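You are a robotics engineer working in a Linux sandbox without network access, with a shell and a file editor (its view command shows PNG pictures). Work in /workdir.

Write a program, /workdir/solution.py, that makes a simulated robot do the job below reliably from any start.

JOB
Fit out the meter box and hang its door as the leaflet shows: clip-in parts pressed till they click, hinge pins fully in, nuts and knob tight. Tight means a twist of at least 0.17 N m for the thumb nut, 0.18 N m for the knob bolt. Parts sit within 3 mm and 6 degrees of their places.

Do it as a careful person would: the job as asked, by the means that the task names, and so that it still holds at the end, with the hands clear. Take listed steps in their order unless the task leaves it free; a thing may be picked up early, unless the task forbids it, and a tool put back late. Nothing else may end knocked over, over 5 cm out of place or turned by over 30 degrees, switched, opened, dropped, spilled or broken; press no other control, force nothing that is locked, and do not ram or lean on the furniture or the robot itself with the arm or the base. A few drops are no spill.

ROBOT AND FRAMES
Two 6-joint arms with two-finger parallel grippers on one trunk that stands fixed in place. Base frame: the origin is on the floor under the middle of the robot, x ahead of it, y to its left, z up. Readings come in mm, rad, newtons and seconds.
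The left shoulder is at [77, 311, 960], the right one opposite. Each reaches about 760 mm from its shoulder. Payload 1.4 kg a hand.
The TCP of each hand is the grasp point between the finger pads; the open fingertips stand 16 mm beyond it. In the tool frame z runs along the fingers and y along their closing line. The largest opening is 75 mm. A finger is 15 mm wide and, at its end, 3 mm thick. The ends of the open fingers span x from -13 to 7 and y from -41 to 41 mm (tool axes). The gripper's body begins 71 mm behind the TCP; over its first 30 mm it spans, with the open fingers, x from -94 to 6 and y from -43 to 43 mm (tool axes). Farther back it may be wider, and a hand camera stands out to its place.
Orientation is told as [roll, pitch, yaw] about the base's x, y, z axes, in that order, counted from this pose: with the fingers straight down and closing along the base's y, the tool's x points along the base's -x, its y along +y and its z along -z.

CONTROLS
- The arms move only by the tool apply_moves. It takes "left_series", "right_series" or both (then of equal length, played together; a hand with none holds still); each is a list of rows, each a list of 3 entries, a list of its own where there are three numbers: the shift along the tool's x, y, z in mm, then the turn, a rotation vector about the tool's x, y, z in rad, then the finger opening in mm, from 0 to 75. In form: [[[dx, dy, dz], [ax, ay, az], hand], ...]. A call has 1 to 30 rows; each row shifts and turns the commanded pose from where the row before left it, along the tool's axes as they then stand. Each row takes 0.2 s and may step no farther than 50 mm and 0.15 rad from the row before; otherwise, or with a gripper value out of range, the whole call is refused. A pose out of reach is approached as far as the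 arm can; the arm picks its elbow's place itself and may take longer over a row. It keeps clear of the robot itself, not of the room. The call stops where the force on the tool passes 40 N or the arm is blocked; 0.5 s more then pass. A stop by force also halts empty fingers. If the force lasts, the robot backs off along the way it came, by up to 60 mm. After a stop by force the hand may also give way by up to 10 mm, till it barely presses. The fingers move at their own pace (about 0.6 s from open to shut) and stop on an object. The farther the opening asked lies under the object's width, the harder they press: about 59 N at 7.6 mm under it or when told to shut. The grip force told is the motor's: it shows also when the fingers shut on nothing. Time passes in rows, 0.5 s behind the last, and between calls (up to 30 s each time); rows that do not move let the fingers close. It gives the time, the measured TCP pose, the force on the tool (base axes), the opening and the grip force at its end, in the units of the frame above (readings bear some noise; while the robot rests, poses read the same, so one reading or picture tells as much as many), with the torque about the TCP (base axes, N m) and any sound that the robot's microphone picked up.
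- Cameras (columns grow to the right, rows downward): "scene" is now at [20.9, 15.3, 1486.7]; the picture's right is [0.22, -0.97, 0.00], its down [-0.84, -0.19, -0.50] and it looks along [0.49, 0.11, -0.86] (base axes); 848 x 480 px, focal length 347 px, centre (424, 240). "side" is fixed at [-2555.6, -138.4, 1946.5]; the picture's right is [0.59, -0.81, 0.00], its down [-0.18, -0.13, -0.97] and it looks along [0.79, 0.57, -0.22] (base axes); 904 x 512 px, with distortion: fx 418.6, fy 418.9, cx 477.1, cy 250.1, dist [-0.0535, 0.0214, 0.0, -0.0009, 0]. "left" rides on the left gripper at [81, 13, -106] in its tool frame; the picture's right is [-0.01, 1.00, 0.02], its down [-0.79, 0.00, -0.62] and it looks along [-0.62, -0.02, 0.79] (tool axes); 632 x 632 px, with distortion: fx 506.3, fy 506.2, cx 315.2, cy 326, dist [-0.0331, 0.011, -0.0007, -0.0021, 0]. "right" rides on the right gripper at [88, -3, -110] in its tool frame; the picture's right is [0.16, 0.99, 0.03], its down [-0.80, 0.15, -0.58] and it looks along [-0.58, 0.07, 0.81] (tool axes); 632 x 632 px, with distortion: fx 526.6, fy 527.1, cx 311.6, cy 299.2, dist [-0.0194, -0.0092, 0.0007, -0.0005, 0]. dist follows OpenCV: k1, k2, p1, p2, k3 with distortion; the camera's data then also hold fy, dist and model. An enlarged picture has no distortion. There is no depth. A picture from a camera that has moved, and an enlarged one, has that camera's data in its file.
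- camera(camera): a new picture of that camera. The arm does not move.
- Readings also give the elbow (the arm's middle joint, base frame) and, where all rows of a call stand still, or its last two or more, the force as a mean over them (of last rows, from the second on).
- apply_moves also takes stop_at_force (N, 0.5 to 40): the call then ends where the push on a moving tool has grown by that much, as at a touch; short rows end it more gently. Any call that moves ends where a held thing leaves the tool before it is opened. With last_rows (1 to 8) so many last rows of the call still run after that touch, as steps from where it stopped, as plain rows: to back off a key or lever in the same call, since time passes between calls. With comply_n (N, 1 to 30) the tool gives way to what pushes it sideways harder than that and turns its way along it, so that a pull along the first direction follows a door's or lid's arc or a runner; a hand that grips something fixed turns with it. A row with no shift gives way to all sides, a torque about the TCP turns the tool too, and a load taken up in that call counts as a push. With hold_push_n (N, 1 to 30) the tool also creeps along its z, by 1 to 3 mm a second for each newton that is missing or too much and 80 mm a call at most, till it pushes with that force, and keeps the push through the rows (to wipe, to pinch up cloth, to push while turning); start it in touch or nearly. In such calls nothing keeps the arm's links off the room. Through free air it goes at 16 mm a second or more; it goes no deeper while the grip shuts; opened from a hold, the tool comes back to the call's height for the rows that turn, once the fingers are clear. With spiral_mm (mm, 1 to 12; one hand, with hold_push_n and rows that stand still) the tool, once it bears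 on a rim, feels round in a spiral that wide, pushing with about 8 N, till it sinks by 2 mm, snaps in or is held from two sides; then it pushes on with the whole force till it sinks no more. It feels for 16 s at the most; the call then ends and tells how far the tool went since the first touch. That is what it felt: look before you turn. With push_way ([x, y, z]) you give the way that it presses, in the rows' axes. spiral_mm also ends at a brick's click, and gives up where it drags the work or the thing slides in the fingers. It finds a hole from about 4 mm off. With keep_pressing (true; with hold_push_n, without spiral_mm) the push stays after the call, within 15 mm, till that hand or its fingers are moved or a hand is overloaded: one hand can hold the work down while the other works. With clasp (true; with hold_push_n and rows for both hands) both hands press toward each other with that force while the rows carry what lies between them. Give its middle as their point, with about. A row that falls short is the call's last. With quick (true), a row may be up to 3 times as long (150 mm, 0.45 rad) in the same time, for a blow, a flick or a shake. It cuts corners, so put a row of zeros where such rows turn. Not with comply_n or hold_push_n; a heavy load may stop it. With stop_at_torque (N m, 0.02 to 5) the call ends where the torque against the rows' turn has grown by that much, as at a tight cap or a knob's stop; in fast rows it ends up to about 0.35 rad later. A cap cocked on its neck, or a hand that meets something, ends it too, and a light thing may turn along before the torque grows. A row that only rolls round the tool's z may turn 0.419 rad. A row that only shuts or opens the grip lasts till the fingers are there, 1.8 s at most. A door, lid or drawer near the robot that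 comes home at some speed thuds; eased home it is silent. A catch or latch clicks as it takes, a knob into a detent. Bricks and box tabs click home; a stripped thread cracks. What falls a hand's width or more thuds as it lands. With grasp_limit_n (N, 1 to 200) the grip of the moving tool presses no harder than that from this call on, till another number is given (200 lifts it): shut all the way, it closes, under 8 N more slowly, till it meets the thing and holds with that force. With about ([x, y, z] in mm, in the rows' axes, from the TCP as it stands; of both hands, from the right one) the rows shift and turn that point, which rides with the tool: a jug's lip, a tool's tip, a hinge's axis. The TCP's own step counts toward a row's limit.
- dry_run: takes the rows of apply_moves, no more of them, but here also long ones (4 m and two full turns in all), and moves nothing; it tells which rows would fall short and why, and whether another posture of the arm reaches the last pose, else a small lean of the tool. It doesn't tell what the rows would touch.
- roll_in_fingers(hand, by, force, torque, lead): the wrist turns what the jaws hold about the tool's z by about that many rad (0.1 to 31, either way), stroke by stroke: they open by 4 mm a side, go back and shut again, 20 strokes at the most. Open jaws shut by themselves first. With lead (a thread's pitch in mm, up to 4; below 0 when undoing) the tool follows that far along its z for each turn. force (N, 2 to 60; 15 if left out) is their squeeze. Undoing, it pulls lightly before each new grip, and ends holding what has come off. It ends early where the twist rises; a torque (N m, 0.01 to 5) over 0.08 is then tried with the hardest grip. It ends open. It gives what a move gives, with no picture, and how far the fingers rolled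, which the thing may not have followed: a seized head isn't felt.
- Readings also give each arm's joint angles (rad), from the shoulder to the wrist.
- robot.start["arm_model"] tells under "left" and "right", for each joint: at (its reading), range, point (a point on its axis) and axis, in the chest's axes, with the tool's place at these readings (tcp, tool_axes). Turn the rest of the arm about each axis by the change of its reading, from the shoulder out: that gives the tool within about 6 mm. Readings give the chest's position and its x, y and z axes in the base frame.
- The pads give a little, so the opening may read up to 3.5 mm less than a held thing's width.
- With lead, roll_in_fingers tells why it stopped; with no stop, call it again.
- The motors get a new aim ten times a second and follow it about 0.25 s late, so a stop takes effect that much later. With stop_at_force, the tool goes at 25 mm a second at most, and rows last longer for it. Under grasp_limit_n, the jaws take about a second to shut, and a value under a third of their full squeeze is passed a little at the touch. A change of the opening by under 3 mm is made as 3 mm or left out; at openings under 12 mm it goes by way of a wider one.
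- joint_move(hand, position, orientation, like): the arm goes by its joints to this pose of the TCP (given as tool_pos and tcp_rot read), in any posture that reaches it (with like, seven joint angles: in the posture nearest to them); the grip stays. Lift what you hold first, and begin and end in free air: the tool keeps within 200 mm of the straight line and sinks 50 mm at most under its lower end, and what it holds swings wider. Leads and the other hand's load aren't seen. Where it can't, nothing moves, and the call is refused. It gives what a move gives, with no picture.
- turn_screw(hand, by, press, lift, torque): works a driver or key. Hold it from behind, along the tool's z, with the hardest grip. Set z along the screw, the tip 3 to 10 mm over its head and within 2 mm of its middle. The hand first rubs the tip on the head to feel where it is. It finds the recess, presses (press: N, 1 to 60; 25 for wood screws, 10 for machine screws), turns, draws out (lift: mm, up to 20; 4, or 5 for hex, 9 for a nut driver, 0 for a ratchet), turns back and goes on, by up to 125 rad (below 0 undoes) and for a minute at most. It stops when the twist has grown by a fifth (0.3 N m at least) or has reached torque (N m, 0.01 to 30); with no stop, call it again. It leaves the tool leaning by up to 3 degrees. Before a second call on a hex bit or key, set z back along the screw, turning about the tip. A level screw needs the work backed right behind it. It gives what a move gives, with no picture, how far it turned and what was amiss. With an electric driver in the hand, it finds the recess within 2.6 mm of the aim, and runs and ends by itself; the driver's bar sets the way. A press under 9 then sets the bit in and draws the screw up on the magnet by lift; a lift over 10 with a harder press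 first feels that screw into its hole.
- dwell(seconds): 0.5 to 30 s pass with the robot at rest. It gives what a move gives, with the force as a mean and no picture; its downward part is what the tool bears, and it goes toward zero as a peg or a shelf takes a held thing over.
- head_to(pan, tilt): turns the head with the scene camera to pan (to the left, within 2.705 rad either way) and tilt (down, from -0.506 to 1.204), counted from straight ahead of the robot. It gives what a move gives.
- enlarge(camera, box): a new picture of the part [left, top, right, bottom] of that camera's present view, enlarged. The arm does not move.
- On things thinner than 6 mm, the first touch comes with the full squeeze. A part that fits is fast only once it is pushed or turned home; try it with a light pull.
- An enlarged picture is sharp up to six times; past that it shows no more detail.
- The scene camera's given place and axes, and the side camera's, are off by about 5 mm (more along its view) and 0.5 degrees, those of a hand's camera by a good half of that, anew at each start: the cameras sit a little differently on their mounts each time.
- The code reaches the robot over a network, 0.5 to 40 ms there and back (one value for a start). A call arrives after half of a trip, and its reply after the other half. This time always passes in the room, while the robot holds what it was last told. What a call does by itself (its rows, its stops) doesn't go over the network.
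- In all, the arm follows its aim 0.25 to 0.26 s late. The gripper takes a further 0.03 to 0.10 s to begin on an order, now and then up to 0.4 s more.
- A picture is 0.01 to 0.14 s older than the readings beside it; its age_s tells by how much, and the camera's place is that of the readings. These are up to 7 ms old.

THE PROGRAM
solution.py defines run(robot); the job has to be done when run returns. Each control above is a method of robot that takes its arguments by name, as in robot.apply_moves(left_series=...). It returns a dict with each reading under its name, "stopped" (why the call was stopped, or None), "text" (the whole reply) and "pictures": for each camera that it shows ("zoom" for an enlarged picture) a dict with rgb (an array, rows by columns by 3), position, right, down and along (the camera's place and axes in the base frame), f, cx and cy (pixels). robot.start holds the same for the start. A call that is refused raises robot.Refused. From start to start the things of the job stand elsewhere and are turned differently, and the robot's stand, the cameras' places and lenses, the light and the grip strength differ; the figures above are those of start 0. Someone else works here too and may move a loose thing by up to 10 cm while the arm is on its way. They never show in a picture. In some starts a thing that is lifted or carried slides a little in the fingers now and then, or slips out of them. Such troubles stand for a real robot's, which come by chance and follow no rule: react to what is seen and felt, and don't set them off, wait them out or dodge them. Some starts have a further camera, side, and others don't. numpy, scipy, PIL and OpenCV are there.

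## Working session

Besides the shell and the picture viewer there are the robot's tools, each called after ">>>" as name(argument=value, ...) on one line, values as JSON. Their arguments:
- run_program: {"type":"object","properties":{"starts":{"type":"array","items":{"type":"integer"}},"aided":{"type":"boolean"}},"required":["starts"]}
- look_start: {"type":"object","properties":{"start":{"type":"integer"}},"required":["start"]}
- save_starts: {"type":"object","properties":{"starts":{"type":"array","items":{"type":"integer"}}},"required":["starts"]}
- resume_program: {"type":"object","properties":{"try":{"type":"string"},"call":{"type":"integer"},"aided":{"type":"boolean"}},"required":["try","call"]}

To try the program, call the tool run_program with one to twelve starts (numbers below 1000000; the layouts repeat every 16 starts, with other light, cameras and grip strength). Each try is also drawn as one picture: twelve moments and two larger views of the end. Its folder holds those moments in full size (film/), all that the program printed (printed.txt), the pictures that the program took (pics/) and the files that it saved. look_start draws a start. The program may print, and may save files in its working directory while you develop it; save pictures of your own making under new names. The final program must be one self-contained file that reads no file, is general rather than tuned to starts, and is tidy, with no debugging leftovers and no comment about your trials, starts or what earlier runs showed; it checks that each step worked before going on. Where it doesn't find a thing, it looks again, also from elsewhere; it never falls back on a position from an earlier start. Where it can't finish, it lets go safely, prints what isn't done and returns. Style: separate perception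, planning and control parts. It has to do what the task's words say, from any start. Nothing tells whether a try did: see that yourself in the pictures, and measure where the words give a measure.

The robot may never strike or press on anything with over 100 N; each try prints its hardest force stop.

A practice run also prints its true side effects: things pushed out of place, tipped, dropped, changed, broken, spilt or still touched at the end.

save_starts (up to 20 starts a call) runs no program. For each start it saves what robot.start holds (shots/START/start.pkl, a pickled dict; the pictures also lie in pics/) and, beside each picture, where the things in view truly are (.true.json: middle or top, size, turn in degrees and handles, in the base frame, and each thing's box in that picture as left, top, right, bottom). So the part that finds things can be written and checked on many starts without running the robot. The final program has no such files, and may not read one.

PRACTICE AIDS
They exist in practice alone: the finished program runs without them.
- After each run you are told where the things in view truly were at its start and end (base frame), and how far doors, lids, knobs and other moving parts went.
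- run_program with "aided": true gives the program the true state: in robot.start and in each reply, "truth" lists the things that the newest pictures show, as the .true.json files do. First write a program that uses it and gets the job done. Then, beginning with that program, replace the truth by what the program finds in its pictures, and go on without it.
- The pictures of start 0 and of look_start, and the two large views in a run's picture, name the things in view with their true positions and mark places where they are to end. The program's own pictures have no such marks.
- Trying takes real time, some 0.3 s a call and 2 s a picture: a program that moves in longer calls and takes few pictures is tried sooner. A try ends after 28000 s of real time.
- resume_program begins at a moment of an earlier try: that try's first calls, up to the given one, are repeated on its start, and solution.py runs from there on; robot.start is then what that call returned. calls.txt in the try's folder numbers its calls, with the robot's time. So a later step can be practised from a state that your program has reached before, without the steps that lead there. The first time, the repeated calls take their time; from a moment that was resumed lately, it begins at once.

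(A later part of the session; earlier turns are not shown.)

```bash
cd /workdir && wc -l src/*.py exp/dev3.py
```

```text
   195 src/a_geometry.py
   265 src/b_solids.py
   224 src/c_models.py
   268 src/d_fitting.py
   203 src/e_recognise.py
    99 src/f_calibration.py
   212 src/f_world.py
   333 src/g_planning.py
   179 src/h_control.py
   245 src/i_handling.py
   220 src/j_job.py
    85 exp/dev3.py
  2528 total
```

```bash
cd /workdir && cat src/a_geometry.py src/f_calibration.py
```

```text
import collections
import contextlib
import copy
import functools
import itertools
import math

import cv2
import numpy as np
from scipy import ndimage

# ======================================================================================
# Geometry.  Lengths are in mm, angles in rad; a pose is a 4 x 4 matrix.
# ======================================================================================

X, Y, Z = np.eye(3)
DEG = math.pi / 180


def norm(v):
    return float(np.linalg.norm(v))


def unit(v):
    v = np.asarray(v, float)
    return v / np.sqrt((v * v).sum(-1, keepdims=True) + 1e-24)


def cross(a, b):
    a, b = np.asarray(a, float), np.asarray(b, float)
    return a[..., [1, 2, 0]] * b[..., [2, 0, 1]] - a[..., [2, 0, 1]] * b[..., [1, 2, 0]]


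def wrap(angle, period=2 * math.pi):
    return (angle + period / 2) % period - period / 2


def rot(vector):
    """Rotation matrix of a rotation vector."""
    return cv2.Rodrigues(np.asarray(vector, float))[0]


def rotvec(matrix):
    """Rotation vector of a rotation matrix."""
    m = np.asarray(matrix, float)[:3, :3]
    v = np.array([m[2, 1] - m[1, 2], m[0, 2] - m[2, 0], m[1, 0] - m[0, 1]]) / 2
    sine, cosine = norm(v), (np.trace(m) - 1) / 2
    if cosine < -0.999:
        axis = unit((m + m.T - 2 * cosine * np.eye(3))[np.argmax(np.diag(m))])
        return axis * math.copysign(math.atan2(sine, cosine), axis @ v)
    return v if sine < 1e-9 else v * math.atan2(sine, cosine) / sine


def pose(position=(0, 0, 0), rotation=None):
    t = np.eye(4)
    t[:3, 3] = position
    if rotation is not None:
        t[:3, :3] = rotation
    return t


def inverse(t):
    return pose(-t[:3, :3].T @ t[:3, 3], t[:3, :3].T)


def apply(t, points):
    return np.asarray(points, float) @ t[:3, :3].T + t[:3, 3]


def shifted(t, offset):
    """The pose moved by an offset given in the outer frame."""
    return pose(t[:3, 3] + offset, t[:3, :3])


def turned(t, vector, about):
    """The pose turned by a rotation vector about a point, both in the outer frame."""
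    r = rot(vector)
    return pose(about + r @ (t[:3, 3] - about), r @ t[:3, :3])


def blend(a, b, share):
    turn = rotvec(a[:3, :3].T @ b[:3, :3])
    return pose(a[:3, 3] + share * (b[:3, 3] - a[:3, 3]), a[:3, :3] @ rot(share * turn))


def gap(a, b):
    """Distance and angle between two poses."""
    return norm(a[:3, 3] - b[:3, 3]), norm(rotvec(a[:3, :3].T @ b[:3, :3]))


def yaw_of(t):
    return math.atan2(t[1, 0], t[0, 0])


def swing(a, b):
    """The smallest rotation that takes direction a to direction b."""
    a, b = unit(a), unit(b)
    axis = cross(a, b)
    if norm(axis) < 1e-9 and a @ b < 0:
        return rot(math.pi * unit(cross(a, X if abs(a[0]) < 0.9 else Y)))
    return rot(unit(axis) * math.atan2(norm(axis), a @ b))


def frame(y_axis, z_axis):
    """Rotation with the given z axis and a y axis as near as can be to the given one."""
    z = unit(z_axis)
    x = unit(cross(y_axis, z))
    return np.column_stack([x, cross(z, x), z])


# ======================================================================================
# Arm kinematics.  Joints are counted alike for both arms, as the right one reads them.
# ======================================================================================

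HANDS = ("left", "right")
TOOL_DOWN = np.diag([-1.0, 1.0, -1.0])
ARM_BASE = {"left": np.array([60.0, 300.0, 960.0]), "right": np.array([60.0, -300.0, 960.0])}
SHOULDER_OUT, UPPER_ARM, FOREARM, WRIST_LINK = 20.0, 264.0, 252.24, 74.0
FOREARM_BEND, LEAST_BEND = 0.2402, 0.12
TCP_FROM_WRIST = np.array([44.0, 0.0, 166.3])
JOINT_LOW = np.array([-2.58, -1.535, 0.035, -1.535, -1.535, -2.059])
JOINT_HIGH = np.array([2.58, 2.059, 3.054, 1.535, 1.535, 2.059])


class Chain:
    """An arm's links on a base; `offset` is how far its joints truly stand beyond their readings."""

    def __init__(self, base, offset=np.zeros(6)):
        self.base, self.offset = base, offset

    def frames(self, q):
        """A point on each joint's axis, these axes, and the tool's pose."""
        plane = rot(q[0] * Z)
        out, side = plane[:, 0], plane[:, 1]
        pitch = q[1] + q[2] + q[3]
        points = [0 * Z, SHOULDER_OUT * out]
        for length, angle in ((UPPER_ARM, q[1]), (FOREARM, q[1] + q[2] - FOREARM_BEND), (WRIST_LINK, pitch), (0, 0)):
            points.append(points[-1] + length * (math.sin(angle) * out + math.cos(angle) * Z))
        wrist = plane @ rot(pitch * Y)
        r = wrist @ rot(q[4] * X) @ rot(q[5] * Z)
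        axes = np.array([Z, side, side, side, wrist[:, 0], r[:, 2]]) @ self.base[:3, :3].T
        return apply(self.base, points), axes, self.base @ pose(points[-1] + r @ TCP_FROM_WRIST, r)

    def forward(self, q):
        return self.frames(q)[2]

    def torques(self, q, force, at):
        """The joints' torques that exert a force at a point, which is given in the tool's frame."""
        points, axes, tool = self.frames(q)
        return cross(axes, apply(tool, at) - points) @ force

    def solve(self, tools):
        """Joints for a stack of tool poses, and their margin to the joints' limits (rad) or to full stretch (100 mm)."""
        tools = inverse(self.base) @ np.asarray(tools)
        r = tools[..., :3, :3]
        wrist = tools[..., :3, 3] - r @ TCP_FROM_WRIST
        q1 = np.arctan2(wrist[..., 1], wrist[..., 0])
        c, s = np.cos(q1)[..., None], np.sin(q1)[..., None]
        out, side = c * r[..., 0, :] + s * r[..., 1, :], c * r[..., 1, :] - s * r[..., 0, :]
        pitch = wrap(np.arctan2(out[..., 2], r[..., 2, 2]) - 2.0) + 2.0
        q5 = -np.arcsin(np.clip(side[..., 2], -1, 1))
        q6 = np.arctan2(side[..., 0], side[..., 1])
        far = np.hypot(wrist[..., 0], wrist[..., 1]) - SHOULDER_OUT - WRIST_LINK * np.sin(pitch)
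        high = wrist[..., 2] - WRIST_LINK * np.cos(pitch)
        cosine = (far ** 2 + high ** 2 - UPPER_ARM ** 2 - FOREARM ** 2) / (2 * UPPER_ARM * FOREARM)
        bend = np.arccos(np.clip(cosine, -1, 1))
        q2 = np.arctan2(far, high) - np.arctan2(FOREARM * np.sin(bend), UPPER_ARM + FOREARM * np.cos(bend))
        q3 = bend + FOREARM_BEND
        q = np.stack([q1, q2, q3, pitch - q2 - q3, q5, q6], -1)
        slack = (UPPER_ARM + FOREARM) * math.cos((LEAST_BEND + max(self.offset[2], 0)) / 2) - np.hypot(far, high)
        low, high = JOINT_LOW + np.maximum(self.offset, 0), JOINT_HIGH + np.minimum(self.offset, 0)
        return q, np.minimum(np.minimum(q - low, high - q).min(-1), slack / 100)

    def outward(self, point):
        return unit((point - self.base[:3, 3]) * [1, 1, 0])

    def reach_for(self, tool):
        """Joints for a tool pose, leaning the tool outward about its TCP if it is out of reach."""
        side, leans = cross(self.outward(tool[:3, 3]), Z), np.arange(0, 0.7, 0.02)
        joints, margins = self.solve([turned(tool, lean * side, tool[:3, 3]) for lean in leans])
        return np.clip(joints[np.argmax(np.minimum(margins, 0.1) - 0.05 * leans)], JOINT_LOW + 0.05, JOINT_HIGH - 0.05)


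AS_READ = {hand: Chain(pose(ARM_BASE[hand])) for hand in HANDS}


def pose_from_reading(position, angles):
    roll, pitch, yaw = angles
    return pose(position, rot(yaw * Z) @ rot(pitch * Y) @ rot(roll * X) @ TOOL_DOWN)


def angles_of(tool):
    r = tool[:3, :3] @ TOOL_DOWN
    return [math.atan2(r[2, 1], r[2, 2]), -math.asin(np.clip(r[2, 0], -1, 1)), math.atan2(r[1, 0], r[0, 0])]



# ======================================================================================
# Perception, part 3: where the hands and the cameras truly are.
# ======================================================================================

PLAY = -np.array([0.16, 0.08, 0.05, 0.03, 0.05, 0.06]) * DEG
Posture = collections.namedtuple("Posture", "reading strain")


class Calibration:
    """A Kalman filter over the box's place and size, the cameras' mounts and the errors of the joint readings.

    A joint's true angle is its reading plus a fixed offset, some play against the way it is strained, and a
    small remainder (the trim) that holds only near the latest look.
    """

    def __init__(self, mounts):
        fields = {"box": (np.zeros(5), [25, 25, 25, 0.04, 0.04]),
                  "scene": (np.zeros(6), [6, 6, 9, 0.01, 0.01, 0.01])}
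        for hand in HANDS:
            fields[hand] = np.zeros(6), [3, 3, 3.5, 0.005, 0.005, 0.005]
            fields[hand, "offset"] = np.zeros(6), np.array([1.5, 1.5, 2, 3, 3, 3]) * DEG
            fields[hand, "play"] = PLAY, np.full(6, 0.08 * DEG)
            fields[hand, "trim"] = np.zeros(6), np.zeros(6)
        ends = np.cumsum([len(mean) for mean, _ in fields.values()])
        self.slot = {name: slice(end - len(mean), end) for (name, (mean, _)), end in zip(fields.items(), ends)}
        self.state = np.concatenate([mean for mean, _ in fields.values()])
        self.covariance = np.diag(np.concatenate([deviation for _, deviation in fields.values()]) ** 2)
        self.mounts = mounts

    def __getitem__(self, name):
        return self.state[self.slot[name]]

    @property
    def box(self):
        *position, yaw, scale = self["box"]
        return Body(BOX, pose(position, rot(yaw * Z)), scale)

    @box.setter
    def box(self, body):
        self["box"][:] = *body.pose[:3, 3], yaw_of(body.pose), body.scale

    def mount(self, camera):
        """A hand camera's pose in its tool's frame; the scene camera's in the room."""
        return self.mounts[camera] @ pose(self[camera][:3], rot(self[camera][3:]))

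    def error(self, hand, posture):
        """True joint angles less their readings."""
        return self[hand, "offset"] + self[hand, "trim"] + self[hand, "play"] * posture.strain

    def tool(self, hand, posture):
        return forward(hand, posture.reading + self.error(hand, posture))

    def settle(self, *names):
        """From now on these fields count as known."""
        for name in names:
            self.covariance[self.slot[name]] = self.covariance[:, self.slot[name]] = 0

    def forget_trim(self, hand):
        slot = self.slot[hand, "trim"]
        self.settle((hand, "trim"))
        self.state[slot] = 0
        self.covariance[slot, slot] = np.diag(np.array([0.1, 0.1, 0.15, 0.2, 0.2, 0.2]) * DEG) ** 2

    def _slopes(self, camera, view, pivot):
        """The twist by which things should seem moved in the view, and how that changes with the state."""
        state, here = self.state, pose_twist(view.pose @ inverse(camera()), pivot)
        slopes = np.zeros((6, len(state)))
        for index in np.flatnonzero(np.diag(self.covariance)):
            self.state = state.copy()
            self.state[index] += 1e-6
            slopes[:, index] = (pose_twist(view.pose @ inverse(camera()), pivot) - here) / 1e-6
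        self.state = state
        return here, slopes

    def learn(self, camera, view, fit, noise):
        """Takes in a fit of bodies whose places are known but for `noise` (see `spread`).

        `camera()` gives the camera's pose among these bodies by the filter's state.
        """
        noise, before = noise @ noise.T + np.linalg.inv(fit.information + np.diag([1e-4] * 3 + [1] * 3)), self.state
        for _ in range(3 if norm(fit.twist[:3]) > 6 else 1):
            expected, slopes = self._slopes(camera, view, fit.pivot)
            gain = self.covariance @ slopes.T @ np.linalg.inv(slopes @ self.covariance @ slopes.T + noise)
            self.state = before + gain @ (fit.twist - expected + slopes @ (self.state - before))
        keep = np.eye(len(before)) - gain @ slopes
        self.covariance = keep @ self.covariance @ keep.T + gain @ noise @ gain.T
        view.move_to(camera())

    def observe(self, camera, view, bodies, pivot, noise, least, blockers=()):
        """Fits the bodies to the view and, if the score is at least `least`, learns from that. Gives the fit."""
        slopes = self._slopes(camera, view, pivot)[1]
        doubt = 1.5 * np.linalg.cholesky(slopes @ self.covariance @ slopes.T + noise @ noise.T)
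        wide = norm(doubt[:3]) > 12
        fit = align_widely(view, bodies, doubt, pivot, blockers) if wide else align([view], bodies, doubt, pivot, blockers)
        if fit.score >= least:
            self.learn(camera, view, fit, noise)
        return fit
```

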